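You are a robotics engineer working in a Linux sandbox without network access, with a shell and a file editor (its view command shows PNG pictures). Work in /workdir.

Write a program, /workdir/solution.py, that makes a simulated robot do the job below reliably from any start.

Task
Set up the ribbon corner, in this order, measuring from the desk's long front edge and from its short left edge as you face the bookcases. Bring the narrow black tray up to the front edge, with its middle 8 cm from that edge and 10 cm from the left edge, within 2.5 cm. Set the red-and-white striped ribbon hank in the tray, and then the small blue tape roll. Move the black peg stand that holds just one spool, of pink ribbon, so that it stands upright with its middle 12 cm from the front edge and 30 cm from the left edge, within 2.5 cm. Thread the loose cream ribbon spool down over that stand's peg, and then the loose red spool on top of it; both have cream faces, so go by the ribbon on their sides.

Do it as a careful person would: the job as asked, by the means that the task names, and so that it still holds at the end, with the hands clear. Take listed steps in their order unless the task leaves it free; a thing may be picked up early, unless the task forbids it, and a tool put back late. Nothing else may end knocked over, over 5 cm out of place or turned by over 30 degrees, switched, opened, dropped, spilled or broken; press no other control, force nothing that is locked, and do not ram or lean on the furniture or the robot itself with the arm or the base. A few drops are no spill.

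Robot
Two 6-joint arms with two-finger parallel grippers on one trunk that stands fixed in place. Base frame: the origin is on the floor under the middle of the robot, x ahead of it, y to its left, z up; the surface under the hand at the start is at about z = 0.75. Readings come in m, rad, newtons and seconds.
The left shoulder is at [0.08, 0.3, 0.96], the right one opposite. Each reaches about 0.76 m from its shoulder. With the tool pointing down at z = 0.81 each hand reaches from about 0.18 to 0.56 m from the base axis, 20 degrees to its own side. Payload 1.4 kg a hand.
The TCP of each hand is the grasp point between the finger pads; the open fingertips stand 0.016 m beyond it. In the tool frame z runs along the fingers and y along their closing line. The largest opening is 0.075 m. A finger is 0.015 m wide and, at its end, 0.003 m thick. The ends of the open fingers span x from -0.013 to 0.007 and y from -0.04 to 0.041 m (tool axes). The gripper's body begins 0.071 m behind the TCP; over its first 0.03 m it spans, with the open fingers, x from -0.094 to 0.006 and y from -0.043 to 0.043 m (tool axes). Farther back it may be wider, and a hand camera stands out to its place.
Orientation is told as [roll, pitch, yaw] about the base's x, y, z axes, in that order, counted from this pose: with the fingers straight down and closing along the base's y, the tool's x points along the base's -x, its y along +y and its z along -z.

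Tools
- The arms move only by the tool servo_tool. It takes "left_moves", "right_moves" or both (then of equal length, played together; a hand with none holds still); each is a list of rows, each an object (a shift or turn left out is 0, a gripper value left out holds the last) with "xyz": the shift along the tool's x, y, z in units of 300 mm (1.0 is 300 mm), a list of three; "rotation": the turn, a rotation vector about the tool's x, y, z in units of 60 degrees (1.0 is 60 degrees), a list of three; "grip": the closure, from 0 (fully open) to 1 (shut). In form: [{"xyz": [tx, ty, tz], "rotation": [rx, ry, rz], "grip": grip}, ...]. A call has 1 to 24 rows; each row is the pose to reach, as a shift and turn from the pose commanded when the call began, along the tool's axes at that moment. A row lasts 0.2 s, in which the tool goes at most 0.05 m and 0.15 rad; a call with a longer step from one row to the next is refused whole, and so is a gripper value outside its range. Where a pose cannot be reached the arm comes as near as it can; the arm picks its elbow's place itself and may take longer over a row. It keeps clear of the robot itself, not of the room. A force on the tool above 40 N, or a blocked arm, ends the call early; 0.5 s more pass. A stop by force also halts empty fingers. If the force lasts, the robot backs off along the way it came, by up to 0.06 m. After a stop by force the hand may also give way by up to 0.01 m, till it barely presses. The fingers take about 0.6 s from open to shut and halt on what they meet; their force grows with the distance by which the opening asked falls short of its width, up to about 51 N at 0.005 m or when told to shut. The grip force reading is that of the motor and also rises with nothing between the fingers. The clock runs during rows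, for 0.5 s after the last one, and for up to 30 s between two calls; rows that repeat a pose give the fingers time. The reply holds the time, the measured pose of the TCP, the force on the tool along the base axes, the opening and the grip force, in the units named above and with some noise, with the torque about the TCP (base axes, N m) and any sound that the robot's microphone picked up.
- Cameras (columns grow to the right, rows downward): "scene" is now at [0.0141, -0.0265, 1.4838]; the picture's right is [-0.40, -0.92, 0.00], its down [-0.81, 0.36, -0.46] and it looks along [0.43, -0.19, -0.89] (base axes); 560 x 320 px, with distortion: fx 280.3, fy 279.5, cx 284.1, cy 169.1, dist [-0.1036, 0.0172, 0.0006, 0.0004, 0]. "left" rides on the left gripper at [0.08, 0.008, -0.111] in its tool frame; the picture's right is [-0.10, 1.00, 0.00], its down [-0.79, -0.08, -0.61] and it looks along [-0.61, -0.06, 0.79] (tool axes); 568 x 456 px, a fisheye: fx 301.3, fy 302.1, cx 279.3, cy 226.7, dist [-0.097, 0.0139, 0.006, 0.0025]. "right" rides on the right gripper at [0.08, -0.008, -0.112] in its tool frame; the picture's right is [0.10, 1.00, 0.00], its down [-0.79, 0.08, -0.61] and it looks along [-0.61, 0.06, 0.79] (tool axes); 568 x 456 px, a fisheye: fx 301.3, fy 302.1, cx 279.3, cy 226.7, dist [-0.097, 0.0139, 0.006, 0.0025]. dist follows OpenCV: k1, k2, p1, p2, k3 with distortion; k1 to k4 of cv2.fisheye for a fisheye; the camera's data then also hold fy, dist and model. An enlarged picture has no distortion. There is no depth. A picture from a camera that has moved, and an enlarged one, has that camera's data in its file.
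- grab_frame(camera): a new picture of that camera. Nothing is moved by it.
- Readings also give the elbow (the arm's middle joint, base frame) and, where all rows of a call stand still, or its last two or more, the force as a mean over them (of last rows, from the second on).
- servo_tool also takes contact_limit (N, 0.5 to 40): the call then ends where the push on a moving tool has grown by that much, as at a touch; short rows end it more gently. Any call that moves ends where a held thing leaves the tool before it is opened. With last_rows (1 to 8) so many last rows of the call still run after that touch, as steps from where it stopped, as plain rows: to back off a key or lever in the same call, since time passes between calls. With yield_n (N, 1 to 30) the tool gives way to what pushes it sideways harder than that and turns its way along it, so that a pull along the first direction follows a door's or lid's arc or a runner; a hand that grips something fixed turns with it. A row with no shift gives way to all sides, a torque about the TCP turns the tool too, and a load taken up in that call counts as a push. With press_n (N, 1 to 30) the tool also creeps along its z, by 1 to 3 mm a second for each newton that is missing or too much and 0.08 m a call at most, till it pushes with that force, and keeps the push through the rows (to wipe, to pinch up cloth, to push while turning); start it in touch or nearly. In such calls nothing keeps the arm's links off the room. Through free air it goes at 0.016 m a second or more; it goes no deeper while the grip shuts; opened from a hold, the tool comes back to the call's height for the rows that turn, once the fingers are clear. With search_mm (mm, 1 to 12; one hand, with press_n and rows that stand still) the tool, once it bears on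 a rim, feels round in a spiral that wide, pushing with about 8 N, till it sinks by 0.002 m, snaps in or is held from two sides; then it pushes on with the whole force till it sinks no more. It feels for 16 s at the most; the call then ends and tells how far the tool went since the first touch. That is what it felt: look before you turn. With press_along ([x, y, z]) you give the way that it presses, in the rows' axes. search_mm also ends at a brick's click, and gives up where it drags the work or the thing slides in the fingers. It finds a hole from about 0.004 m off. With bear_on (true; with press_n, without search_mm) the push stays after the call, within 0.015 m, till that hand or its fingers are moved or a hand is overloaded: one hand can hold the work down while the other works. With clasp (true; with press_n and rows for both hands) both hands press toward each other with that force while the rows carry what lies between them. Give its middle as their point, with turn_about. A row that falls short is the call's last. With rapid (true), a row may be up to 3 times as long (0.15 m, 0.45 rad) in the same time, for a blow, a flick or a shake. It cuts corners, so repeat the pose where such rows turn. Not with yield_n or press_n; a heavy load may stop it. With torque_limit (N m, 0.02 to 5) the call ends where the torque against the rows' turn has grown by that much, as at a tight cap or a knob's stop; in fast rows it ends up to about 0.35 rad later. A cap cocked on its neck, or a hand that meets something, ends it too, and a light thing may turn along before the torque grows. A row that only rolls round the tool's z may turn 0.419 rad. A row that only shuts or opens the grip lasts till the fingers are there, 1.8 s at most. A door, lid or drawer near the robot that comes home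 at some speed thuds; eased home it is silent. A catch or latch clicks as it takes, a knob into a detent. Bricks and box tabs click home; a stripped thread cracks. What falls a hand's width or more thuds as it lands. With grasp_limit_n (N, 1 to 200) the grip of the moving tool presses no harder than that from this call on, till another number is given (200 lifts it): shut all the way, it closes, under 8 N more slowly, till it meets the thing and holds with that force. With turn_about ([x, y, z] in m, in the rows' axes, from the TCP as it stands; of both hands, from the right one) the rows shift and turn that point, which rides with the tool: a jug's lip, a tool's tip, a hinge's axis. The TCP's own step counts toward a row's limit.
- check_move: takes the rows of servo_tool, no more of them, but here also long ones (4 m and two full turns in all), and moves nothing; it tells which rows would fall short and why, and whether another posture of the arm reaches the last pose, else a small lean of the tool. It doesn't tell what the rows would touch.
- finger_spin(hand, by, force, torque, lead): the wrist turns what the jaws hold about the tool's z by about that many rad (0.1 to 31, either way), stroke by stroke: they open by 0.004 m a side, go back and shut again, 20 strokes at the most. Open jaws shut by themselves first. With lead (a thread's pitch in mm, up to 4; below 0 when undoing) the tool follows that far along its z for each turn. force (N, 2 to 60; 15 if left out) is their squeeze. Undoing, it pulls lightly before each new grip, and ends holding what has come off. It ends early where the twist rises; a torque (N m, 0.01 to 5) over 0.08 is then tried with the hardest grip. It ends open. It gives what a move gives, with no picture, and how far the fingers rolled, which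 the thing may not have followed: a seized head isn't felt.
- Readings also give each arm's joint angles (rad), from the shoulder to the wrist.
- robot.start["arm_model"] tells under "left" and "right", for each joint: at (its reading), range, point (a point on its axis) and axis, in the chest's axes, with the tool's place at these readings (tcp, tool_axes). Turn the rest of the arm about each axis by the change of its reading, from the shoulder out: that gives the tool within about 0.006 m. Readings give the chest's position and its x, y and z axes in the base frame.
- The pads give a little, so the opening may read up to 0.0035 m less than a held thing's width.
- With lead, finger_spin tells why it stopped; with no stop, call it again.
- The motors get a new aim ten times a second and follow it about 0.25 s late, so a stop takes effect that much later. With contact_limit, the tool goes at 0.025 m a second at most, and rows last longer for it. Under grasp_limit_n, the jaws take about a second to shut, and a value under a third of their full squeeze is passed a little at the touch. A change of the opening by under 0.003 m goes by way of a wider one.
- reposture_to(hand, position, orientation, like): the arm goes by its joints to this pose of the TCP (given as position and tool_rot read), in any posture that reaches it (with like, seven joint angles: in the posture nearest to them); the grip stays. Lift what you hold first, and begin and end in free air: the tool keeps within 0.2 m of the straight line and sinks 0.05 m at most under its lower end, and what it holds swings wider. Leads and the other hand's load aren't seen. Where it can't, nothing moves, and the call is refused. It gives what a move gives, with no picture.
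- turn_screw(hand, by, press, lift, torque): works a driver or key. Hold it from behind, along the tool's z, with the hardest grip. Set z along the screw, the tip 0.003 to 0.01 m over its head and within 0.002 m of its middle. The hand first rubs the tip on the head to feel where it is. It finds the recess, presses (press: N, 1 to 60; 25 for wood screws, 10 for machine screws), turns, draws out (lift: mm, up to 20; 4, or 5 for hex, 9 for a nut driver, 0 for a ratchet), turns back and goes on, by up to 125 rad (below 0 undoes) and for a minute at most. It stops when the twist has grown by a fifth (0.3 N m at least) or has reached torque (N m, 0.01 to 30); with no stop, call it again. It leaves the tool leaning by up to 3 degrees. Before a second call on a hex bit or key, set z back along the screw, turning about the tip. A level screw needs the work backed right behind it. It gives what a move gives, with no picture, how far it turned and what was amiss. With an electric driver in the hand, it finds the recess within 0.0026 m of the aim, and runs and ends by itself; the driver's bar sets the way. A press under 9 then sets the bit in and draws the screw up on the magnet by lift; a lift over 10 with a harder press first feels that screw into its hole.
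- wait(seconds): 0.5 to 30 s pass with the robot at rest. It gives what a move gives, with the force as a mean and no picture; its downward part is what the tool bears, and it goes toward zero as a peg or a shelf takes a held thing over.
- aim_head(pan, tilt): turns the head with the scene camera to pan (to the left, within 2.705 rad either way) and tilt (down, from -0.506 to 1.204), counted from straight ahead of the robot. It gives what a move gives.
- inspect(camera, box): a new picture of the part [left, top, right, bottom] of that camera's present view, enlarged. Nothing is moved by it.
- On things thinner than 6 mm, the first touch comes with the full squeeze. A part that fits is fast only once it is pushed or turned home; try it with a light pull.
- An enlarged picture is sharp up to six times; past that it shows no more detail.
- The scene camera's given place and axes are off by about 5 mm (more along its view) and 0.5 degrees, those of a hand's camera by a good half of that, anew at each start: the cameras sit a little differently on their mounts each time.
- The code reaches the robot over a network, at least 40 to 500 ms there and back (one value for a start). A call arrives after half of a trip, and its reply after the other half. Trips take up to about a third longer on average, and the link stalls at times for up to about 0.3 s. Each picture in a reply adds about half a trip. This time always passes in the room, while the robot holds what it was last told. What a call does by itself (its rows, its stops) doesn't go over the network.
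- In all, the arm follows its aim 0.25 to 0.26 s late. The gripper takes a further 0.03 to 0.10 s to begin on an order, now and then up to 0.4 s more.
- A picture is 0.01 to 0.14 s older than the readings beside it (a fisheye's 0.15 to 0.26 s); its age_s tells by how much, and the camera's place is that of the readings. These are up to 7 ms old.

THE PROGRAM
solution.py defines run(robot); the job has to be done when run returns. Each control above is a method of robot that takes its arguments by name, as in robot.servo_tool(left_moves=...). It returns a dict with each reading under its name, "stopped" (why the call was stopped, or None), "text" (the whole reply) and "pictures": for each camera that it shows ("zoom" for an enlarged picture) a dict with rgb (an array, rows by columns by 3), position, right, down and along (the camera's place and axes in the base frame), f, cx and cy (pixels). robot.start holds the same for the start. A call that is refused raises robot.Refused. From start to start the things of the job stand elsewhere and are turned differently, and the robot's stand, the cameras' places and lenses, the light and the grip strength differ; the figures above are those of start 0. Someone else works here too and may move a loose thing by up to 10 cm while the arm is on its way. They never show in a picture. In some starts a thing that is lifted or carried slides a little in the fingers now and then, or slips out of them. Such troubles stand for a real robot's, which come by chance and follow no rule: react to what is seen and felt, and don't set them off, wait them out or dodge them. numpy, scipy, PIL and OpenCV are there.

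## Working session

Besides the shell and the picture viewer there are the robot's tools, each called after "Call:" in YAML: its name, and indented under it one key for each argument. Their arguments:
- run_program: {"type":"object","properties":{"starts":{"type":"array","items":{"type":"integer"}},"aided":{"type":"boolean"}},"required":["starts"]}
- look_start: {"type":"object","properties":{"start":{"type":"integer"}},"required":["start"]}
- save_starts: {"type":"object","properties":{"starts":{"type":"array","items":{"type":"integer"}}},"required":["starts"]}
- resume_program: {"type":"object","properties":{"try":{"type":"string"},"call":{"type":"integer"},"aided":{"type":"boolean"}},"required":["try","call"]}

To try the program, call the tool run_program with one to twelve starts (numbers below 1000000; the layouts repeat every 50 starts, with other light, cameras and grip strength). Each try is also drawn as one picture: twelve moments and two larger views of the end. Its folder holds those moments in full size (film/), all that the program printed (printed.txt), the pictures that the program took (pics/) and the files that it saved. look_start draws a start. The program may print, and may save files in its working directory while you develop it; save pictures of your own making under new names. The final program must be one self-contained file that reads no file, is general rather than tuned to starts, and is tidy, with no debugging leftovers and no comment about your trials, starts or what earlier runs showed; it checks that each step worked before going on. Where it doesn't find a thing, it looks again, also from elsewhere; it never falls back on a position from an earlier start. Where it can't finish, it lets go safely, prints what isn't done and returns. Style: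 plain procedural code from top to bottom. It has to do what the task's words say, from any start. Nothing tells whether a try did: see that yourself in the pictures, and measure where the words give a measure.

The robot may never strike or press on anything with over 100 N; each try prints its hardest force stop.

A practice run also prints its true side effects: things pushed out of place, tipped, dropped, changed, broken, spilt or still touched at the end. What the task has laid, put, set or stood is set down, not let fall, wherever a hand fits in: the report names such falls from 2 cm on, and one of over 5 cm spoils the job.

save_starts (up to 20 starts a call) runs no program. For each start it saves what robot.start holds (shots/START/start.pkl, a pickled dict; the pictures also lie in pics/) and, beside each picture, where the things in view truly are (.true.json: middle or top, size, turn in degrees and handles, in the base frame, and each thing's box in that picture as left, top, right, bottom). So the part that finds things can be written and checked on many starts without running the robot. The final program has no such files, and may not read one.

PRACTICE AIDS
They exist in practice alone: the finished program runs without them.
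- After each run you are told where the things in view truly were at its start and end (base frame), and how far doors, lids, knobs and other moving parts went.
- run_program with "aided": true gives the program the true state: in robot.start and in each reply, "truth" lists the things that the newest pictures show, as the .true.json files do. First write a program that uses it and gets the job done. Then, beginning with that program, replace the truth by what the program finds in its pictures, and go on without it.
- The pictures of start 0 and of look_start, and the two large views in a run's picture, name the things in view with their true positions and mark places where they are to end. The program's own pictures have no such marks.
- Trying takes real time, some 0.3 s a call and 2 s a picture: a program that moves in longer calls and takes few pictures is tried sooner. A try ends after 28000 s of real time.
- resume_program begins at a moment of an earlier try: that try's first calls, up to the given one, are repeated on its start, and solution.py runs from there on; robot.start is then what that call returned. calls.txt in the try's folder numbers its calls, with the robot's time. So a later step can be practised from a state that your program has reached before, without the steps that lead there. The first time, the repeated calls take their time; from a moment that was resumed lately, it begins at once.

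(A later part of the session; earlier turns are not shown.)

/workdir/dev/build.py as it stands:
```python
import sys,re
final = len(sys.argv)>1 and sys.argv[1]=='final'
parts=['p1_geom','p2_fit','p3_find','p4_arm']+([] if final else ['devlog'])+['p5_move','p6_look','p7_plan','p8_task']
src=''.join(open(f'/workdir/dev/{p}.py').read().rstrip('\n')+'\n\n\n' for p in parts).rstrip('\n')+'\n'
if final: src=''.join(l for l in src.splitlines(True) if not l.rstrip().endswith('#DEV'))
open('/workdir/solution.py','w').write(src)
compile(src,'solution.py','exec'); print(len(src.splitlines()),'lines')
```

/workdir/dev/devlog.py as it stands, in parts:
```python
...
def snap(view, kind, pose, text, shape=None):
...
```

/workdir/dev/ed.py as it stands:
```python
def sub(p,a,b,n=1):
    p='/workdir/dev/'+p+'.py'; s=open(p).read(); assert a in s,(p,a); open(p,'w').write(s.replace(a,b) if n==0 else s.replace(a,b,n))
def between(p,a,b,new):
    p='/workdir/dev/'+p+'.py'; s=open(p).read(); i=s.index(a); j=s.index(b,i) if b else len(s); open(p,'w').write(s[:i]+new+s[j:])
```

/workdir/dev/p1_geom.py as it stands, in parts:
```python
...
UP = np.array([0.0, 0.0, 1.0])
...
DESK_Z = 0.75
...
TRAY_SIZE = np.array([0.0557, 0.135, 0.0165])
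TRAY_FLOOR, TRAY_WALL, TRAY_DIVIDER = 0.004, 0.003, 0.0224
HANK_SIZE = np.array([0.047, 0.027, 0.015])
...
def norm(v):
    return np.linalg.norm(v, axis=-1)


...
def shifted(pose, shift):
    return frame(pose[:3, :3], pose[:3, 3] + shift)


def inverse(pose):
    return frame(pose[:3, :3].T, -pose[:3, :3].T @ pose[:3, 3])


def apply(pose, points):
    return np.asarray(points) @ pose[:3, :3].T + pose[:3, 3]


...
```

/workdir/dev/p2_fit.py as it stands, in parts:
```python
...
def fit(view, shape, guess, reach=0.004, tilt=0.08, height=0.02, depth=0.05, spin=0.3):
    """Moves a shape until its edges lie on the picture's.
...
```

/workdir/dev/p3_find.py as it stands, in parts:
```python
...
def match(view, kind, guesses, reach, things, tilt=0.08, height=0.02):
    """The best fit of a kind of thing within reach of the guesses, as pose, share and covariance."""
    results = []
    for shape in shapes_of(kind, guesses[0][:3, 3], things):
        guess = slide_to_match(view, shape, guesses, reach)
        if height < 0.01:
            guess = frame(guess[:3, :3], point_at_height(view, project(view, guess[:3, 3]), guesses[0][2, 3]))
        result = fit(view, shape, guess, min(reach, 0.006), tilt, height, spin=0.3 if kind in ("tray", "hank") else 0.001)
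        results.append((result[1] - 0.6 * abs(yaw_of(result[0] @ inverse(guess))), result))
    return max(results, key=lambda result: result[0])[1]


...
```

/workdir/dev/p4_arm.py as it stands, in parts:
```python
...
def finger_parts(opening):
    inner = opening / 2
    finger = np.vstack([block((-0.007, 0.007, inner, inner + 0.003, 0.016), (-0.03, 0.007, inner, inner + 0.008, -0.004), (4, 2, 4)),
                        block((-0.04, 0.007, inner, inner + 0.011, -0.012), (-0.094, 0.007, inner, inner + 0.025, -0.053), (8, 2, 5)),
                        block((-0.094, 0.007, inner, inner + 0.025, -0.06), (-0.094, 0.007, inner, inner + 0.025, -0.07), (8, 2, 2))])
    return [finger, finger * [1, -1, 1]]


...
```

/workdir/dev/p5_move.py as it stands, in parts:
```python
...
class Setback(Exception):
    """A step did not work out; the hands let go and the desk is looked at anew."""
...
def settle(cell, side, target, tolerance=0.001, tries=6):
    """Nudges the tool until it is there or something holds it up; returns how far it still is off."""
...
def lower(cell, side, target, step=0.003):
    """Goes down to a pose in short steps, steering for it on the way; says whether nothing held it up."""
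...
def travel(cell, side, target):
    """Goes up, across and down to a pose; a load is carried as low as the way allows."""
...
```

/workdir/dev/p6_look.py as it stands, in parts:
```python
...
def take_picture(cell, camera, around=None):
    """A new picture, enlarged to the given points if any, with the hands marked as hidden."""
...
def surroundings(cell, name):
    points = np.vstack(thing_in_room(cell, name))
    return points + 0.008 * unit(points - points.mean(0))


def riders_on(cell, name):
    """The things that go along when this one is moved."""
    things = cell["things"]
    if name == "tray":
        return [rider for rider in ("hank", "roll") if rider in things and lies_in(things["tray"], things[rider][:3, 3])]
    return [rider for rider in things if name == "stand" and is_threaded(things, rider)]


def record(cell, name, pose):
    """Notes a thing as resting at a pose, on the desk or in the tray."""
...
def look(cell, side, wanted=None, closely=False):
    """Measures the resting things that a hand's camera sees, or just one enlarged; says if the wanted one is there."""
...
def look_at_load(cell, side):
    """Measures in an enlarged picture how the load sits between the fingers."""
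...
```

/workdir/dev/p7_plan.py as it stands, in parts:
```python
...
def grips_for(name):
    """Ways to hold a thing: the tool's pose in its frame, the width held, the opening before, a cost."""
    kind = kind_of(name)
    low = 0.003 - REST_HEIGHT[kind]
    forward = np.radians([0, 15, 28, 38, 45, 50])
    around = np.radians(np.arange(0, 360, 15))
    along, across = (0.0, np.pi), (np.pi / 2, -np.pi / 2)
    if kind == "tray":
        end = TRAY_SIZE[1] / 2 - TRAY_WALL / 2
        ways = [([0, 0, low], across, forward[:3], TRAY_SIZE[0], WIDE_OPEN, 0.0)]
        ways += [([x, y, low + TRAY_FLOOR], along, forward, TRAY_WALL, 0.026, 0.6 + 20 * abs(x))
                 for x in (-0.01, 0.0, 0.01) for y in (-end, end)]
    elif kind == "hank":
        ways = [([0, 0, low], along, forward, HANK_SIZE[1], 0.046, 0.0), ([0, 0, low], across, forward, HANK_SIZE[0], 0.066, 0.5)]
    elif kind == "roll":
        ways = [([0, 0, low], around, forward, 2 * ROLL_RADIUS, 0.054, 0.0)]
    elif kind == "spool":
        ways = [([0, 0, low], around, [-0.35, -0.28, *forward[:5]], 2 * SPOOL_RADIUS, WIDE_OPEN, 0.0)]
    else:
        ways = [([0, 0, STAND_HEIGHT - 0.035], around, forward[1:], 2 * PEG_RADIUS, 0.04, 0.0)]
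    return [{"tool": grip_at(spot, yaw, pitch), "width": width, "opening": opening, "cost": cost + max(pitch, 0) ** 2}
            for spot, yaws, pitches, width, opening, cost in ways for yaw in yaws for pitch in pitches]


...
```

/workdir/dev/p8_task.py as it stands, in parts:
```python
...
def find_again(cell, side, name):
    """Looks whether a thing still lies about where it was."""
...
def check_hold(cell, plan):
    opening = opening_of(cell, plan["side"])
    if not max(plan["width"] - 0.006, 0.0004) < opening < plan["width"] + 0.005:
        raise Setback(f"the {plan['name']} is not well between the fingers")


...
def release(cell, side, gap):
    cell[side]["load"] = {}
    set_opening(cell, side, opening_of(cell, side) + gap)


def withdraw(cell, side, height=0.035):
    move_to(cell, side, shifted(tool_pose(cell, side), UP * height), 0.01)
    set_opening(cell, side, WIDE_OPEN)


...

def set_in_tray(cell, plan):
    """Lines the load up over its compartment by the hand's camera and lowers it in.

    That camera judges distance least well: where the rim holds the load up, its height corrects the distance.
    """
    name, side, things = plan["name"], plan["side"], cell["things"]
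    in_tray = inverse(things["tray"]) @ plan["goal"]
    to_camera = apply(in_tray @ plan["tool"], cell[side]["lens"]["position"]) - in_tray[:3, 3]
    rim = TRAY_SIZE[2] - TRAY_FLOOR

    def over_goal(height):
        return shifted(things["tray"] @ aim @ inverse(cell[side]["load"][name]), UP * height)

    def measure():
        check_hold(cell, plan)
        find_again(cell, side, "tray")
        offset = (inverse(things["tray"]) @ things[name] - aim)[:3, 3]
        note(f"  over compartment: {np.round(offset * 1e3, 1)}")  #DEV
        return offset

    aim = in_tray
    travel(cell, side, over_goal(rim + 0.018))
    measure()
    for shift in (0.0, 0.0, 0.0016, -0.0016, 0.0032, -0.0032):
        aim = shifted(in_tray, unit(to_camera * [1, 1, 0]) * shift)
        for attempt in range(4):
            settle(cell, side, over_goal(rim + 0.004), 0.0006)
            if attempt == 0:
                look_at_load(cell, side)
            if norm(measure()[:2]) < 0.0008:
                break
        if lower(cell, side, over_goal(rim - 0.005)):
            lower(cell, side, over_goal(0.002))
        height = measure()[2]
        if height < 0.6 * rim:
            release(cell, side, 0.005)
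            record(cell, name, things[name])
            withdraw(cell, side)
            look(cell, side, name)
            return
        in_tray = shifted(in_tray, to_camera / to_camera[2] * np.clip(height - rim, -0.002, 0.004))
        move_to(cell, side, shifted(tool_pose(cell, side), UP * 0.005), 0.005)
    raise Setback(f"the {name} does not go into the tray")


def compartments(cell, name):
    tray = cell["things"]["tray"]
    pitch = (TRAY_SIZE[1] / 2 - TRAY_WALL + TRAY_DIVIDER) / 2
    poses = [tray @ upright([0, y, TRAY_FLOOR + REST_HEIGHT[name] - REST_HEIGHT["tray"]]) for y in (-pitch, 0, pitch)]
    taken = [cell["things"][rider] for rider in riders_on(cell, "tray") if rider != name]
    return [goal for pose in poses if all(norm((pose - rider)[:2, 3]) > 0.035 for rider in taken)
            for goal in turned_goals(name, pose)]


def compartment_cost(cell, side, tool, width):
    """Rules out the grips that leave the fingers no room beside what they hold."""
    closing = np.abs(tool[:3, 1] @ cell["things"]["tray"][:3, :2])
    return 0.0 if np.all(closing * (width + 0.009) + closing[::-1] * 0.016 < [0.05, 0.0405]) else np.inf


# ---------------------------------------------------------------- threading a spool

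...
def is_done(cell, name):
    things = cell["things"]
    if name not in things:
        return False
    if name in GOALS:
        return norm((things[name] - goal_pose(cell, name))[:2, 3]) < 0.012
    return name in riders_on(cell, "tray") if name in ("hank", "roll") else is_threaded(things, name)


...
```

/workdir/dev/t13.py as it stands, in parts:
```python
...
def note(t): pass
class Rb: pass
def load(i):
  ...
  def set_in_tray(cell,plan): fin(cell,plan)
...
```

View /workdir/view/a.png

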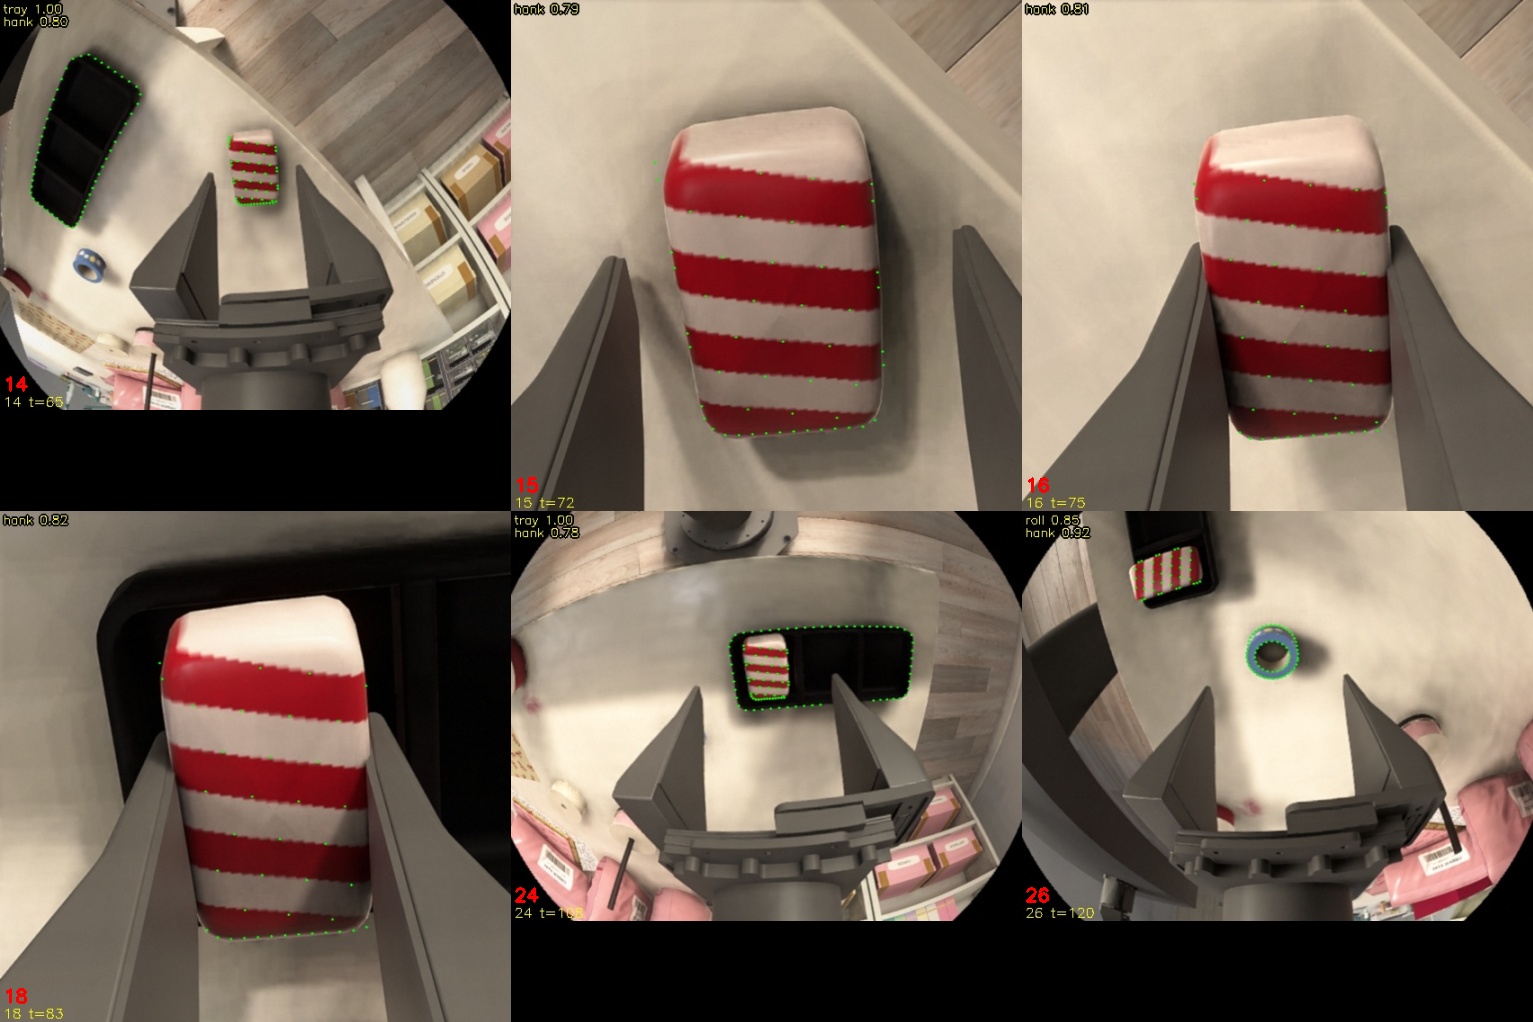

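```bash
cd /workdir && python3 - <<'EOF'
import json,glob
seen=set()
for f in sorted(glob.glob('shots/*/pics/*scene*.true.json')):
    d=json.load(open(f))
    L=d if isinstance(d,list) else d.get('things',d)
    for t in L:
        if any(k in t.get('name','') for k in('hank','washi','ribbon tray')): seen.add((t['name'],tuple(t.get('size',()))))
print(seen)
EOF
cat dev/t13.py; for s in 1 2 4; do echo == $s; grep -v "tilt \[.*rows\|  = \|rel \|look left\|look right\|mount\|snap\|lower \|settle \| left: on\| scene: on" runs/023_start$s/dev_log.txt | grep -v "over comp\|travel"; done
```

```text
{('washi tape roll', (0.035, 0.035, 0.016)), ('ribbon tray', (0.05, 0.129)), ('ribbon tray', (0.056, 0.135, 0.017)), ('striped ribbon hank', (0.047, 0.027, 0.015))}
import os,sys
os.chdir('/tmp'); exec(open('/workdir/solution.py').read()); os.chdir('/workdir'); exec(open('dev/tools.py').read())
def note(t): pass
class Rb: pass
def load(i):
    rb=Rb(); rb.start=pickle.load(open(f'shots/{i}/start.pkl','rb')); cell=new_cell(rb)
    T=[]
    for c in ('scene','left','right'): T+=json.load(open(f'shots/{i}/pics/000_{c}.true.json'))['things']
    g=lambda n:list({tuple(x['centre']):x for x in T if x['name']==n and 'centre' in x}.values())
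    dk=g('white packing desk')[0]; cell['desk']=upright([dk['centre'][0]-0.475,dk['centre'][1]+1.15,0.75])
    sp=sorted([s for s in g('ribbon spool') if s['centre'][2]<0.765],key=lambda s:s['centre'][0])
    for n,t in zip(NAMES,[g('ribbon tray')[0],g('striped ribbon hank')[0],g('washi tape roll')[0],g('tall ribbon stand')[0],sp[1],sp[0]]):
        record(cell,n,upright(t['centre'],np.radians(t['yaw'])))
    cell['scene lens']=prepared(rb.start['pictures']['scene'])
    cell['parcels']=find_parcels(cell['scene lens'],cell['desk'])
    return cell
if __name__=='__main__' and len(sys.argv)>1:
  LOG=[]
  def pick_up(cell,plan): 
    h=hand_numbers(cell['things'][plan['name']]@plan['tool']); p=hand_numbers(plan['goal']@plan['tool'])
    LOG.append(f"{plan['name'][:5]}:{plan['side'][0]} p{np.degrees(h[4]):.0f} y{np.degrees(h[3]):.0f}>{np.degrees(p[3]):.0f} c{plan['cost']:.1f}")
  def fin(cell,plan): cell['things'][plan['name']]=plan['goal']
  set_down=fin
  def set_in_tray(cell,plan): fin(cell,plan)
  def thread(cell,plan): fin(cell,plan)
  def watch_peg(cell,side): pass
  for i in range(int(sys.argv[1]),int(sys.argv[2])):
    cell=load(i); LOG.clear(); t0=time.time()
    for _ in range(10):
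        todo=[n for n in NAMES if not is_done(cell,n)]
        if not todo: break
        try: do_step(cell,todo[0])
        except Setback as e: LOG.append(str(e)); break
    print(i,len(LOG),'|'.join(LOG),'%.0fs'%(time.time()-t0),flush=True)
== 1
   7.1 desk raw [0.228 0.238] 0.004 closer (array([0.226, 0.238]), np.float64(0.0))
   7.1   redness 0.3436833918094635
   7.1   redness -0.011846646666526794
   7.1 STEP tray
   7.1  plan tray: cost 0.03 left pick [ 0.47   0.065  0.769 -1.563 -0.     0.   ] place [ 0.306  0.138  0.769 -1.571 -0.     0.   ] width 0.0557
  22.7   over rim: miss [ 1.1 -0.4  0.7]
  27.9   over rim: miss [-1.3 -0.7  1.4]
  33.8   at grip: seen=True miss [-0.4 -0.5  0.8]
  35.5   shut: 0.0555 force 34.0
  36.9    in hand tray: [ 0.2  0.  -0.3] rot [-0.  -0.1  0. ] at [-0.5  0.3  9.9]
  41.8    in hand tray: [-0.  0.  0.] rot [-0. -0.  0.] at [-0.5  0.4 10. ]
  55.5 STEP hank
  55.5  plan hank: cost 0.08 left pick [ 0.415  0.21   0.769 -0.721 -0.     0.   ] place [ 0.31   0.09   0.773  0.035 -0.     0.   ] width 0.027
  65.1   over rim: miss [-2.5  0.2  0.7]
  72.1   at grip: seen=True miss [ 3.3 -0.7 -0.6]
  73.6   shut: 0.0241 force 32.8
  75.0    in hand hank: [-7.5  0.   9. ] rot [ 0.  -9.8  0. ] at [-5.2  0.6 18. ]
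  83.3    in hand hank: [ 0.4  0.  -0.4] rot [-0.   1.2 -0. ] at [-4.8  0.6 17.6]
 113.2 STEP roll
 113.2  plan roll: cost 0.00 left pick [ 0.369  0.016  0.769 -1.571 -0.     0.   ] place [ 0.307  0.179  0.773 -1.536 -0.     0.   ] width 0.036
 124.7   over rim: miss [-0.6 -0.8  0.2]
 133.6   at grip: seen=True miss [-0.3  1.   0.4]
 135.3   shut: 0.0346 force 34.4
 136.7    in hand roll: [ 0.4  0.  -0.6] rot [-0.  -0.5  0. ] at [-1.3  0.3 10. ]
 147.8    in hand roll: [0.1 0.  0. ] rot [-0.   0.7 -0. ] at [-1.2  0.3 10. ]
 183.0 STEP stand
 183.0  plan stand: cost 0.24 right pick [ 0.508 -0.095  0.872 -0.     0.489  0.   ] place [ 0.345 -0.062  0.872 -0.     0.489  0.   ] width 0.008
 193.2   over rim: miss [-1.  -0.1 -0.6]
 207.0   at grip: seen=True miss [ 0.  -0.3 -0.3]
 209.1   shut: 0.0068 force 48.2
 210.5    in hand stand: [-0.7  0.   0.1] rot [ 0.  -0.2  0. ] at [ 55.8   0.1 108.2]
 214.2    in hand stand: [0.  0.  0.2] rot [0.  0.1 0. ] at [ 55.8   0.1 108.5]
 226.4 STEP cream spool
 226.4  plan cream spool: cost 3.00 right pick [ 0.475 -0.214  0.77  -1.309 -0.35   0.   ] place [ 0.34  -0.061  0.801 -1.309 -0.35   0.   ] width 0.068
 242.5   over rim: miss [ 0.2  1.6 -1.4]
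 243.6   over rim: miss [-0.6  0.3 -1.6]
 251.5   at grip: seen=True miss [-2.4 -0.5  1.8]
 252.8   shut: 0.0671 force 33.3
 254.2    in hand cream spool: [-0.9  0.  -0.3] rot [ 0.  -0.1 -0. ] at [-5.7  0.3  9.5]
 259.8   spool at [ -4.72   1.37 164.73] (scene z 167.3) force [3.3, 1.3, 0.4]
 261.3   spool at [ -2.19   2.71 155.16] (scene z 157.8) force [0.5, -0.1, 1.4]
 266.4   spool at [  1.26  -0.26 143.89] (scene z 146.3) force [-0.8, -0.6, 1.5]
 269.0   spool at [  2.56   0.1  156.98] (scene z 159.6) force [1.0, -0.1, -1.6]
 274.1   spool at [ -0.58   0.13 140.8 ] (scene z 143.3) force [-0.4, -1.1, 1.4]
 277.3   spool at [ -0.16   0.34 133.26] (scene z 135.9) force [0.3, -0.4, 1.5]
 299.1 STEP red spool
 299.1  plan red spool: cost 3.01 right pick [ 0.262 -0.209  0.77  -1.309 -0.35   0.   ] place [ 0.34  -0.06   0.824 -1.309 -0.35   0.   ] width 0.068
 314.8   over rim: miss [-0.7  0.3 -0.8]
 323.7   at grip: seen=True miss [-0.8  1.4 -0.3]
 324.9   shut: 0.0663 force 32.4
 326.3    in hand red spool: [-1.2  0.  -0.6] rot [ 0.  -0.1  0. ] at [-3.7  0.3  7.8]
 331.4   spool at [ -2.37   0.56 160.38] (scene z 160.7) force [-4.0, -2.0, -1.5]
 333.6   spool at [ -3.67  -0.34 151.24] (scene z 153.1) force [-0.9, 1.4, -0.1]
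 336.7   spool at [  0.55   0.7  143.53] (scene z 144.9) force [-0.7, 0.4, -0.1]
 339.8   spool at [  1.47   0.79 140.64] (scene z 141.8) force [-0.6, -0.6, 3.7]
 342.2   spool at [  0.71   0.38 155.  ] (scene z 155.9) force [-0.9, 0.1, -3.0]
 346.3   spool at [  0.76   0.34 144.82] (scene z 145.9) force [3.4, 2.1, 1.7]
 350.4   spool at [ -0.22  -0.36 131.43] (scene z 132.5) force [-0.6, 0.9, 1.2]
== 2
   7.3 desk raw [0.2811 0.2042] 0.004 closer (array([0.28 , 0.204]), np.float64(0.0))
   7.3   redness 0.6412295699119568
   7.3   redness 0.017680644989013672
   7.3 STEP tray
   7.3  plan tray: cost 1.16 left pick [ 0.663  0.183  0.774 -0.009  0.663  0.   ] place [ 0.356  0.17   0.774 -0.     0.663  0.   ] width 0.003
  25.1   over rim: miss [0.2 1.8 0. ]
  30.4   at grip: seen=True miss [-0.2  1.1  0.5]
  32.0   shut: 0.0019 force 34.5
  33.4    in hand tray: [ 1.3  0.  -1.1] rot [0.  0.5 0. ] at [  4.6 -65.5  12.3]
  40.1    in hand tray: [0.1 0.  0.3] rot [0. 0. 0.] at [  4.8 -65.5  12.6]
  50.8 STEP hank
  50.8  plan hank: cost 0.12 left pick [ 0.507  0.099  0.77  -0.562  0.262  0.   ] place [ 0.354  0.061  0.774 -0.031  0.262  0.   ] width 0.027
  62.8   over rim: miss [-0.5  2.9  0.1]
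  69.2   at grip: seen=True miss [-0.6  0.2  0.3]
  71.3   shut: 0.0247 force 29.6
  72.7    in hand hank: [-4.2  0.   5.5] rot [ 0. -6.  0.] at [-1.9  0.6 17.5]
  83.6    in hand hank: [-0.   0.   0.7] rot [ 0.  -0.9  0. ] at [-1.9  0.2 18.2]
  99.7 STEP roll
  99.7  plan roll: cost 0.00 left pick [ 0.404 -0.014  0.769 -2.094 -0.     0.   ] place [ 0.357  0.148  0.773 -2.127 -0.     0.   ] width 0.036
 114.0   over rim: miss [ 0.9  1.  -0.7]
 122.3   at grip: seen=True miss [ 1.3  0.7 -0.9]
 124.1   shut: 0.0348 force 34.2
 125.5    in hand roll: [-0.4  0.   0.6] rot [0.  0.7 0. ] at [ 1.3  0.4 10.6]
 130.8    in hand roll: [ 0.3  0.  -0.6] rot [ 0.  -0.1  0. ] at [1.6 0.4 9.9]
 140.6    in hand roll: [-0.   0.  -0.1] rot [-0. -0.  0.] at [1.6 0.4 9.9]
 159.4 STEP stand
 159.4  plan stand: cost 0.24 right pick [ 0.556 -0.096  0.872  0.262  0.489  0.   ] place [ 0.399 -0.096  0.872  0.262  0.489  0.   ] width 0.008
 168.9   over rim: miss [ 1.1 -1.7  2.7]
 185.3   at grip: seen=True miss [-1.3  1.1 -0.4]
 187.4   shut: 0.0067 force 42.2
 188.8    in hand stand: [-0.3  0.  -0.3] rot [0.  0.2 0. ] at [ 53.1   0.5 108.3]
 192.4    in hand stand: [-0.2  0.   0.6] rot [-0.  -1.1  0. ] at [ 52.9   0.4 108.9]
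 207.7 STEP cream spool
 207.7  plan cream spool: cost 2.96 right pick [ 0.509 -0.208  0.77  -1.309 -0.28   0.   ] place [ 0.397 -0.096  0.801 -1.309 -0.28   0.   ] width 0.068
 226.5   over rim: miss [-0.8  0.5 -2.2]
 234.1   over rim: miss [-0.8 -0.4 -0.3]
 244.4   at grip: seen=True miss [-0.1  0.4 -1.7]
 246.3   shut: 0.065 force 31.1
 247.7    in hand cream spool: [-0.4  0.  -0.2] rot [-0.   0.1 -0. ] at [-2.3  0.2  8. ]
 252.7   spool at [ -0.53  -3.31 162.36] (scene z 162.7) force [6.2, 0.6, 0.9]
 254.2   spool at [  0.08   0.08 156.47] (scene z 156.9) force [1.7, -0.9, 1.0]
 259.6   spool at [  0.19   0.18 142.06] (scene z 142.1) force [0.4, 0.3, 1.2]
 264.0   spool at [ -0.5  -0.1 132. ] (scene z 132.3) force [-2.8, -1.3, 0.8]
 286.3 STEP red spool
 286.3  plan red spool: cost 2.97 right pick [ 0.38  -0.213  0.77  -1.309 -0.28   0.   ] place [ 0.398 -0.096  0.824 -1.309 -0.28   0.   ] width 0.068
 302.5   over rim: miss [-2.   0.1 -1.3]
 311.7   at grip: seen=True miss [-0.4 -0.1  1.5]
 313.5   shut: 0.0662 force 29.8
 314.9    in hand red spool: [-0.5  0.   0.1] rot [0. 0. 0.] at [-2.8  0.1 10.2]
 319.5   spool at [ -0.32  -1.12 162.34] (scene z 163.4) force [-2.1, -1.1, -0.7]
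 320.9   spool at [ -0.66   0.85 154.68] (scene z 156.5) force [-0.1, 0.8, 0.6]
 325.3   spool at [ -0.49  -0.22 141.74] (scene z 145.0) force [3.3, 1.6, -0.8]
 328.8   spool at [  0.42  -0.24 135.21] (scene z 138.3) force [-0.1, 0.5, 1.8]
== 4
   7.9 desk raw [0.2751 0.2528] -0.004 closer (array([0.2772, 0.2516]), np.float64(-0.009))
   7.9   redness 0.6766672730445862
   7.9   redness -0.019061211496591568
   7.9 STEP tray
   7.9  plan tray: cost 0.39 left pick [ 0.53   0.048  0.77  -1.581  0.489  0.   ] place [ 0.356  0.152  0.77  -1.58   0.489  0.   ] width 0.0557
  24.9   over rim: miss [0.2 0.8 0.8]
  35.9   over rim: miss [-1.4  0.1 -1.2]
  42.1   over rim: miss [-1.5  0.3 -1. ]
  53.0   over rim: miss [ 0.5 -0.3  1.4]
  61.5   at grip: seen=True miss [0.8 0.5 1.1]
  63.6   shut: 0.0554 force 32.8
  65.2    in hand tray: [ 0.5  0.  -0.5] rot [0.  0.2 0. ] at [ 4.5  0.6 10.1]
  69.7    in hand tray: [2.5 0.  4.7] rot [ 0.  -2.2  0. ] at [ 7.   0.6 14.8]
  84.0 STEP hank
  84.0  plan hank: cost 0.14 left pick [ 0.478  0.227  0.769 -1.37  -0.     0.   ] place [ 0.353  0.105  0.773 -0.014 -0.     0.   ] width 0.027
  98.3   over rim: miss [ 0.  -0.8  0.2]
 106.8   at grip: seen=True miss [-3.3  0.7  4.2]
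 110.9   over rim: miss [ 2.7 -0.3 -1.3]
 118.4   at grip: seen=True miss [-1.2  1.   3.1]
 120.8   shut: 0.0242 force 31.2
 122.9    in hand hank: [-3.2  0.   5.1] rot [ 0.  -8.9  0. ] at [-5.6  0.5 18.5]
 135.3    in hand hank: [-0.3  0.   0.9] rot [-0.   1.1 -0. ] at [-5.8  0.4 19.4]
 163.2 STEP roll
 163.2  plan roll: cost 0.00 left pick [ 0.38   0.003  0.769 -2.094 -0.     0.   ] place [ 0.354  0.192  0.773 -2.108 -0.     0.   ] width 0.036
 178.7   over rim: miss [ 1.3  0.6 -1.3]
 186.1   at grip: seen=True miss [-1.1 -0.2  1.2]
 188.2   shut: 0.0348 force 33.2
 189.8    in hand roll: [0.1 0.  0.3] rot [0.  0.1 0. ] at [-1.5  0.5 10.2]
 197.2    in hand roll: [ 0.1  0.  -0.2] rot [0.  0.2 0. ] at [-1.4  0.6 10. ]
 227.0 STEP stand
 227.0  plan stand: cost 0.44 right pick [ 0.576 -0.082  0.872 -0.     0.663  0.   ] place [ 0.39  -0.049  0.872 -0.009  0.663  0.   ] width 0.008
 238.4   over rim: miss [-0.8  0.2 -0.8]
 254.9   at grip: seen=True miss [ 1.  -1.2  1.7]
 257.6   shut: 0.0067 force 45.2
 259.1    in hand stand: [0.6 0.  0.6] rot [0. 0. 0.] at [ 73.9   0.  100.3]
 263.6    in hand stand: [1.2 0.  2.3] rot [ 0.  -0.2  0. ] at [ 75.2   0.3 102.7]
 279.3 STEP cream spool
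 279.3  plan cream spool: cost 2.79 right pick [ 0.505 -0.187  0.77  -1.309 -0.28   0.   ] place [ 0.384 -0.05   0.801 -1.309 -0.28   0.   ] width 0.068
 297.7   over rim: miss [ 1.2 -0.8  0.1]
 308.6   at grip: seen=True miss [-1.5  0.6 -0.8]
 310.3   shut: 0.0667 force 32.7
 311.9    in hand cream spool: [0.9 0.  0.2] rot [ 0.  -0.1  0. ] at [-2.2  0.3  5.9]
 318.8   spool at [ -2.69  -0.23 164.49] (scene z 164.2) force [0.7, -0.2, 1.5]
 322.1   spool at [ -1.84   0.13 151.81] (scene z 151.6) force [0.1, 0.1, -2.5]
 326.4   spool at [  1.59   1.54 145.75] (scene z 145.2) force [-0.9, 0.6, 1.0]
 329.5   spool at [ -0.1   -0.38 155.39] (scene z 154.8) force [0.8, -0.4, -2.1]
 335.9   spool at [ -0.17  -0.32 142.57] (scene z 142.1) force [-0.7, -0.5, 0.4]
 341.3   spool at [ -1.06  -0.91 131.88] (scene z 131.4) force [-1.1, 0.0, 1.6]
 365.8 STEP red spool
 365.8  plan red spool: cost 2.81 right pick [ 0.325 -0.179  0.77  -1.309 -0.35   0.   ] place [ 0.384 -0.051  0.824 -1.309 -0.35   0.   ] width 0.068
 384.4   over rim: miss [-0.6  0.3 -0.3]
 395.3   at grip: seen=True miss [-1.5  0.8  0.7]
 397.0   shut: 0.0653 force 32.2
 398.6    in hand red spool: [0.3 0.  0.1] rot [-0.   0.2 -0. ] at [-3.4  0.3  9.4]
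 404.1   spool at [ -1.2   -2.08 160.11] (scene z 161.3) force [-4.7, -1.5, -1.4]
 406.0   spool at [ -2.     2.54 154.49] (scene z 157.3) force [-2.8, 0.0, 0.7]
 411.4   spool at [  0.51   0.23 143.03] (scene z 146.4) force [1.6, 1.6, 0.4]
 416.7   spool at [  0.45  -0.35 133.06] (scene z 136.7) force [-0.8, 0.4, 0.8]
```

```bash
cd /workdir && cat > /tmp/e.py <<'EOF'
exec(open('dev/ed.py').read())
sub('p7_plan', '''[([0, 0, low], along, forward, HANK_SIZE[1], 0.046, 0.0), ([0, 0, low], across, forward, HANK_SIZE[0], 0.066, 0.5)]''',
 '''[([0, 0, low], along, forward, HANK_SIZE[1], 0.046, 0.0), ([0, 0, low + 0.001], across, forward, HANK_SIZE[0], 0.066, 0.0)]''')
between('p8_task', 'def compartment_cost', '# ---------------------------------------------------------------- threading', '''def compartment_cost(cell, side, tool, width):
    """The jaws have to close across the tray: there they find room beside the roll, and centre the hank that just fits."""
    return 0.0 if abs(tool[:3, 1] @ cell["things"]["tray"][:3, 0]) > 0.85 else np.inf


''')
between('p8_task', 'def set_in_tray', 'def compartments', '''def set_in_tray(cell, plan):
    """Lines the load up over its compartment and lowers it in, as far as there is room for the fingers."""
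    name, side, things = plan["name"], plan["side"], cell["things"]
    in_tray = inverse(things["tray"]) @ plan["goal"]
    rim = TRAY_SIZE[2] - TRAY_FLOOR

    def over_goal(height):
        return shifted(things["tray"] @ aim @ inverse(cell[side]["load"][name]), UP * height)

    def measure():
        check_hold(cell, plan)
        find_again(cell, side, "tray")
        offset = (inverse(things["tray"]) @ things[name] - aim)[:3, 3]
        note(f"  over compartment: {np.round(offset * 1e3, 1)}")  #DEV
        return offset

    aim = in_tray
    travel(cell, side, over_goal(rim + 0.018))
    for shift in (0.0, 0.0, 0.002, -0.002, 0.0, 0.004, -0.004):
        aim = shifted(in_tray, [0, shift, 0])
        settle(cell, side, over_goal(rim + 0.012), 0.002, 2)
        look_at_load(cell, side)
        measure()
        lower(cell, side, over_goal(rim + 0.003))
        if norm(measure()[:2]) > 0.0015:
            continue
        fingertips = apply(over_goal(0.0), np.vstack(finger_parts(plan["width"])))[:, 2].min() - DESK_Z
        lowest = 0.001 if name == "roll" else TRAY_SIZE[2] - fingertips
        lower(cell, side, over_goal(lowest))
        if measure()[2] < lowest + 0.004:
            release(cell, side, 0.005)
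            record(cell, name, things[name])
            withdraw(cell, side)
            look(cell, side, name)
            snap(take_picture(cell, side, surroundings(cell, name)), name, things[name], "set")  #DEV
            return
    raise Setback(f"the {name} does not go into the tray")


''')
sub('p3_find', '''        result = fit(view, shape, guess, min(reach, 0.006), tilt, height, spin=0.3 if kind in ("tray", "hank") else 0.001)
''', '''        result = fit(view, shape, guess, min(reach, 0.006), 0.001 if kind == "hank" else tilt, height,
                     spin=0.3 if kind in ("tray", "hank") else 0.001)
''')
sub('p8_task', '''[:2, 3]) < 0.012
''', '''[:2, 3]) < (0.017 if riders_on(cell, name) else 0.012)
''')
EOF
python3 /tmp/e.py && python3 dev/build.py && sed -i 's/def thread(cell,plan): fin/def thread(cell,plan,watches): fin/' dev/t13.py && (python3 dev/t13.py 0 20 > /tmp/a.txt & python3 dev/t13.py 20 40 > /tmp/b.txt; wait; cat /tmp/a.txt /tmp/b.txt)
```

```text
1595 lines
0 6 tray:l p-0 y-90>-90 c0.0|hank:l p28 y42>-90 c0.5|roll:r p15 y90>90 c0.1|stand:r p28 y-0>-0 c0.2|cream:r p-16 y-75>-75 c2.9|red s:r p-20 y-75>-75 c2.9 1s
1 6 tray:l p-0 y-90>-90 c0.0|hank:l p-0 y49>-90 c0.2|roll:l p-0 y60>60 c0.0|stand:r p28 y-0>-0 c0.2|cream:r p-20 y-75>-75 c2.9|red s:r p-20 y-75>-75 c2.9 1s
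2 6 tray:l p38 y-0>-0 c1.0|hank:l p-0 y-121>-90 c0.1|roll:l p-0 y-120>-120 c0.0|stand:r p28 y-0>-0 c0.2|cream:r p-16 y-75>-75 c2.9|red s:r p-20 y-75>-75 c2.9 1s
3 6 tray:l p28 y-0>-0 c3.9|hank:l p-0 y-74>-90 c0.0|roll:l p15 y30>60 c0.1|stand:r p15 y-0>-0 c0.1|cream:r p-20 y-75>-75 c2.9|red s:r p-20 y-75>-75 c2.9 1s
4 6 tray:l p28 y-90>-90 c0.4|hank:l p-0 y12>-90 c0.2|roll:l p-0 y60>60 c0.0|stand:r p38 y-0>-0 c0.4|cream:r p-20 y-75>-75 c2.9|red s:r p-20 y-75>-75 c2.9 1s
5 6 tray:l p38 y-0>-0 c1.0|hank:l p-0 y-19>-90 c0.1|roll:l p28 y-75>-75 c0.2|stand:r p28 y-0>-0 c0.2|cream:r p-20 y-75>-75 c2.9|red s:r p-20 y-75>-75 c2.9 1s
6 6 tray:l p45 y-0>-0 c1.4|hank:l p15 y-58>-90 c0.2|roll:l p28 y-90>-90 c0.2|stand:r p28 y-0>-0 c0.2|cream:r p-16 y-75>-75 c3.0|red s:r p-20 y-75>-75 c3.0 1s
7 6 tray:r p38 y-0>-0 c1.2|hank:l p-0 y-125>-90 c0.5|roll:l p-0 y60>60 c0.0|stand:r p28 y-0>-0 c0.2|cream:r p-16 y-75>-75 c3.0|red s:r p-20 y-75>-75 c3.1 1s
8 6 tray:l p28 y-0>-0 c2.6|hank:l p15 y30>-90 c0.3|roll:l p-0 y60>60 c0.0|stand:r p28 y-0>-0 c0.2|cream:r p-20 y-75>-75 c3.0|red s:r p-20 y-75>-75 c3.0 1s
9 6 tray:l p15 y-0>-0 c0.7|hank:l p-0 y-56>-90 c0.1|roll:l p-0 y60>60 c0.0|stand:r p38 y-0>-0 c0.4|cream:r p-20 y-90>-75 c3.1|red s:r p-20 y-75>-75 c3.0 1s
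10 6 tray:l p38 y-0>-0 c1.4|hank:l p-0 y-73>-90 c0.0|roll:l p28 y-45>-60 c0.3|stand:l p38 y-45>-45 c0.4|cream:r p-20 y-75>-75 c3.2|red s:r p-20 y-75>-75 c3.2 1s
11 6 tray:l p45 y-0>-0 c1.2|hank:l p-0 y52>90 c0.1|roll:l p-0 y60>60 c0.0|stand:r p45 y15>15 c0.6|cream:r p-20 y135>-75 c4.2|red s:r p-20 y-75>-75 c3.3 1s
12 6 tray:l p45 y-0>-0 c1.6|hank:l p38 y-31>-90 c0.5|roll:l p28 y-60>-60 c0.2|stand:r p38 y-0>-0 c0.4|cream:r p-20 y-105>-75 c3.0|red s:r p-20 y-90>-90 c3.0 1s
13 6 tray:l p50 y-0>-0 c3.1|hank:l p15 y-10>-90 c0.2|roll:l p-0 y60>60 c0.0|stand:r p28 y-0>-0 c0.2|cream:r p-16 y-75>-75 c3.0|red s:r p-20 y-75>-75 c3.0 1s
14 6 tray:l p28 y-0>-0 c0.8|hank:l p38 y32>-90 c0.7|roll:l p-0 y60>60 c0.0|stand:r p38 y-0>-0 c0.4|cream:r p-20 y-90>-75 c2.9|red s:r p-20 y-75>-75 c3.3 1s
15 6 tray:l p38 y-0>-0 c1.3|hank:l p15 y-39>-90 c0.2|roll:l p-0 y60>60 c0.0|stand:r p28 y15>15 c0.2|cream:r p-20 y-75>-75 c2.7|red s:r p-20 y-75>-75 c2.7 1s
16 6 tray:l p15 y-0>-0 c1.8|hank:l p-0 y-84>-90 c0.0|roll:l p-0 y60>60 c0.0|stand:r p28 y-0>-0 c0.2|cream:r p-20 y-75>-75 c2.9|red s:r p-20 y-75>-75 c2.9 1s
17 6 tray:l p28 y-0>-0 c0.8|hank:l p15 y-82>-90 c0.1|roll:l p28 y-75>-75 c0.2|stand:r p28 y-0>-0 c0.2|cream:r p-20 y-90>-75 c3.0|red s:r p-20 y-90>-90 c3.0 1s
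18 6 tray:l p28 y-0>-0 c0.8|hank:l p-0 y58>90 c0.2|roll:l p28 y-90>-90 c0.2|stand:r p28 y-0>-0 c0.2|cream:r p-20 y-75>-75 c2.7|red s:r p-20 y-75>-75 c2.7 1s
19 6 tray:l p15 y-90>-90 c0.1|hank:l p-0 y-76>-90 c0.0|roll:l p-0 y-120>-120 c0.0|stand:l p28 y-45>-45 c0.2|cream:r p-20 y-75>-75 c3.0|red s:r p-20 y-75>-75 c3.0 1s
20 6 tray:l p45 y-0>-0 c1.7|hank:l p-0 y54>90 c0.2|roll:l p-0 y60>60 c0.0|stand:r p28 y-0>-0 c0.2|cream:r p-20 y-75>-75 c2.9|red s:r p-20 y-75>-75 c2.9 1s
21 6 tray:l p50 y-0>-0 c5.2|hank:l p45 y47>-90 c3.1|roll:l p38 y-30>-60 c0.5|stand:r p28 y15>15 c0.3|cream:r p-20 y-75>-75 c3.0|red s:r p-20 y-90>-90 c3.1 1s
22 6 tray:l p28 y-90>-90 c0.5|hank:l p-0 y-108>-90 c0.0|roll:l p-0 y-120>-120 c0.0|stand:r p28 y15>15 c0.3|cream:r p-16 y-90>-75 c3.0|red s:r p-20 y-75>-75 c3.1 1s
23 6 tray:l p28 y-90>-90 c0.2|hank:l p-0 y-15>-90 c0.1|roll:l p15 y-60>-60 c0.1|stand:r p28 y15>15 c0.2|cream:r p-20 y-75>-75 c2.9|red s:r p-20 y-75>-75 c2.9 1s
24 6 tray:l p28 y-0>-0 c1.0|hank:l p15 y-41>-90 c0.2|roll:r p15 y90>90 c0.1|stand:r p28 y-0>-0 c0.2|cream:r p-16 y-75>-75 c3.0|red s:r p-20 y-75>-75 c3.1 1s
25 6 tray:l p-0 y-90>-90 c0.0|hank:l p-0 y-61>-90 c0.1|roll:l p-0 y-105>-105 c0.0|stand:l p28 y-45>-45 c0.2|cream:r p-16 y-60>-60 c3.0|red s:r p-20 y-60>-60 c3.1 1s
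26 6 tray:l p38 y-0>-0 c1.1|hank:l p15 y47>90 c0.4|roll:l p15 y-30>-60 c0.2|stand:r p38 y-0>-0 c0.4|cream:r p-20 y-75>-75 c3.1|red s:r p-20 y-75>-75 c3.1 1s
27 6 tray:l p28 y-0>-0 c0.8|hank:l p-0 y-115>-90 c0.0|roll:l p-0 y-120>-120 c0.0|stand:r p28 y-0>-0 c0.2|cream:r p-20 y-75>-75 c2.7|red s:r p-20 y-75>-75 c2.7 1s
28 6 tray:l p28 y-90>-90 c0.2|hank:l p-0 y-46>-90 c0.1|roll:l p-0 y-90>-90 c0.0|stand:r p15 y-0>-0 c0.1|cream:r p-20 y-75>-75 c3.1|red s:r p-20 y-75>-75 c3.1 1s
29 6 tray:l p-0 y-90>-90 c0.0|hank:l p-0 y-115>-90 c0.0|roll:l p-0 y75>75 c0.0|stand:r p28 y-0>-0 c0.2|cream:r p-20 y-75>-75 c2.9|red s:r p-20 y-75>-75 c2.9 1s
30 6 tray:l p28 y-0>-0 c0.8|hank:l p28 y60>-90 c0.5|roll:l p-0 y60>60 c0.0|stand:r p28 y30>30 c0.2|cream:r p-20 y-75>-75 c3.0|red s:r p-20 y-75>-75 c3.0 1s
31 6 tray:l p15 y-0>-0 c0.8|hank:l p45 y60>-90 c2.3|roll:l p-0 y60>60 c0.0|stand:r p28 y30>30 c0.3|cream:r p-20 y-90>-75 c2.9|red s:r p-20 y-75>-75 c3.4 1s
32 6 tray:l p28 y-0>-0 c2.6|hank:l p-0 y-119>-90 c0.1|roll:l p-0 y-120>-120 c0.0|stand:r p15 y-0>-0 c0.1|cream:r p-20 y-75>-75 c3.0|red s:r p-20 y-75>-75 c3.0 1s
33 6 tray:l p15 y-90>-90 c0.1|hank:l p-0 y29>-90 c0.2|roll:l p-0 y-120>-120 c0.0|stand:r p28 y-0>-0 c0.2|cream:r p-20 y-75>-75 c2.8|red s:r p-20 y-75>-75 c2.8 1s
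34 7 tray:l p38 y-0>-0 c1.0|hank:l p28 y2>-0 c1.5|hank:l p-0 y-90>-90 c0.0|roll:l p28 y-75>-75 c0.2|stand:r p28 y15>15 c0.2|cream:r p-20 y-90>-75 c2.8|red s:r p-20 y-75>-75 c3.2 1s
35 6 tray:l p45 y-0>-0 c1.2|hank:l p15 y28>90 c0.2|roll:l p-0 y-120>-120 c0.0|stand:r p38 y-0>-0 c0.4|cream:r p-20 y-75>-75 c2.9|red s:r p-20 y-75>-75 c3.4 1s
36 6 tray:l p38 y-0>-0 c1.2|hank:l p28 y36>-90 c0.6|roll:l p28 y-30>-60 c0.4|stand:r p45 y-0>-0 c0.6|cream:r p-20 y120>-75 c3.3|red s:r p-20 y-75>-75 c3.3 1s
37 6 tray:l p38 y-0>-0 c1.0|hank:l p15 y-73>-90 c0.1|roll:r p15 y90>90 c0.1|stand:r p28 y-0>-0 c0.2|cream:r p-16 y-75>-75 c2.9|red s:r p-20 y-75>-75 c2.9 1s
38 6 tray:l p45 y-0>-0 c1.2|hank:l p28 y14>-90 c0.4|roll:l p28 y-45>-60 c0.3|stand:r p38 y-0>-0 c0.4|cream:r p-20 y-90>-75 c2.8|red s:r p-20 y-75>-75 c3.3 1s
39 6 tray:l p15 y-90>-90 c0.2|hank:l p-0 y-31>-90 c0.1|roll:l p-0 y60>60 c0.0|stand:r p28 y-0>-0 c0.2|cream:r p-20 y-75>-75 c2.9|red s:r p-20 y-75>-75 c2.9 1s
```

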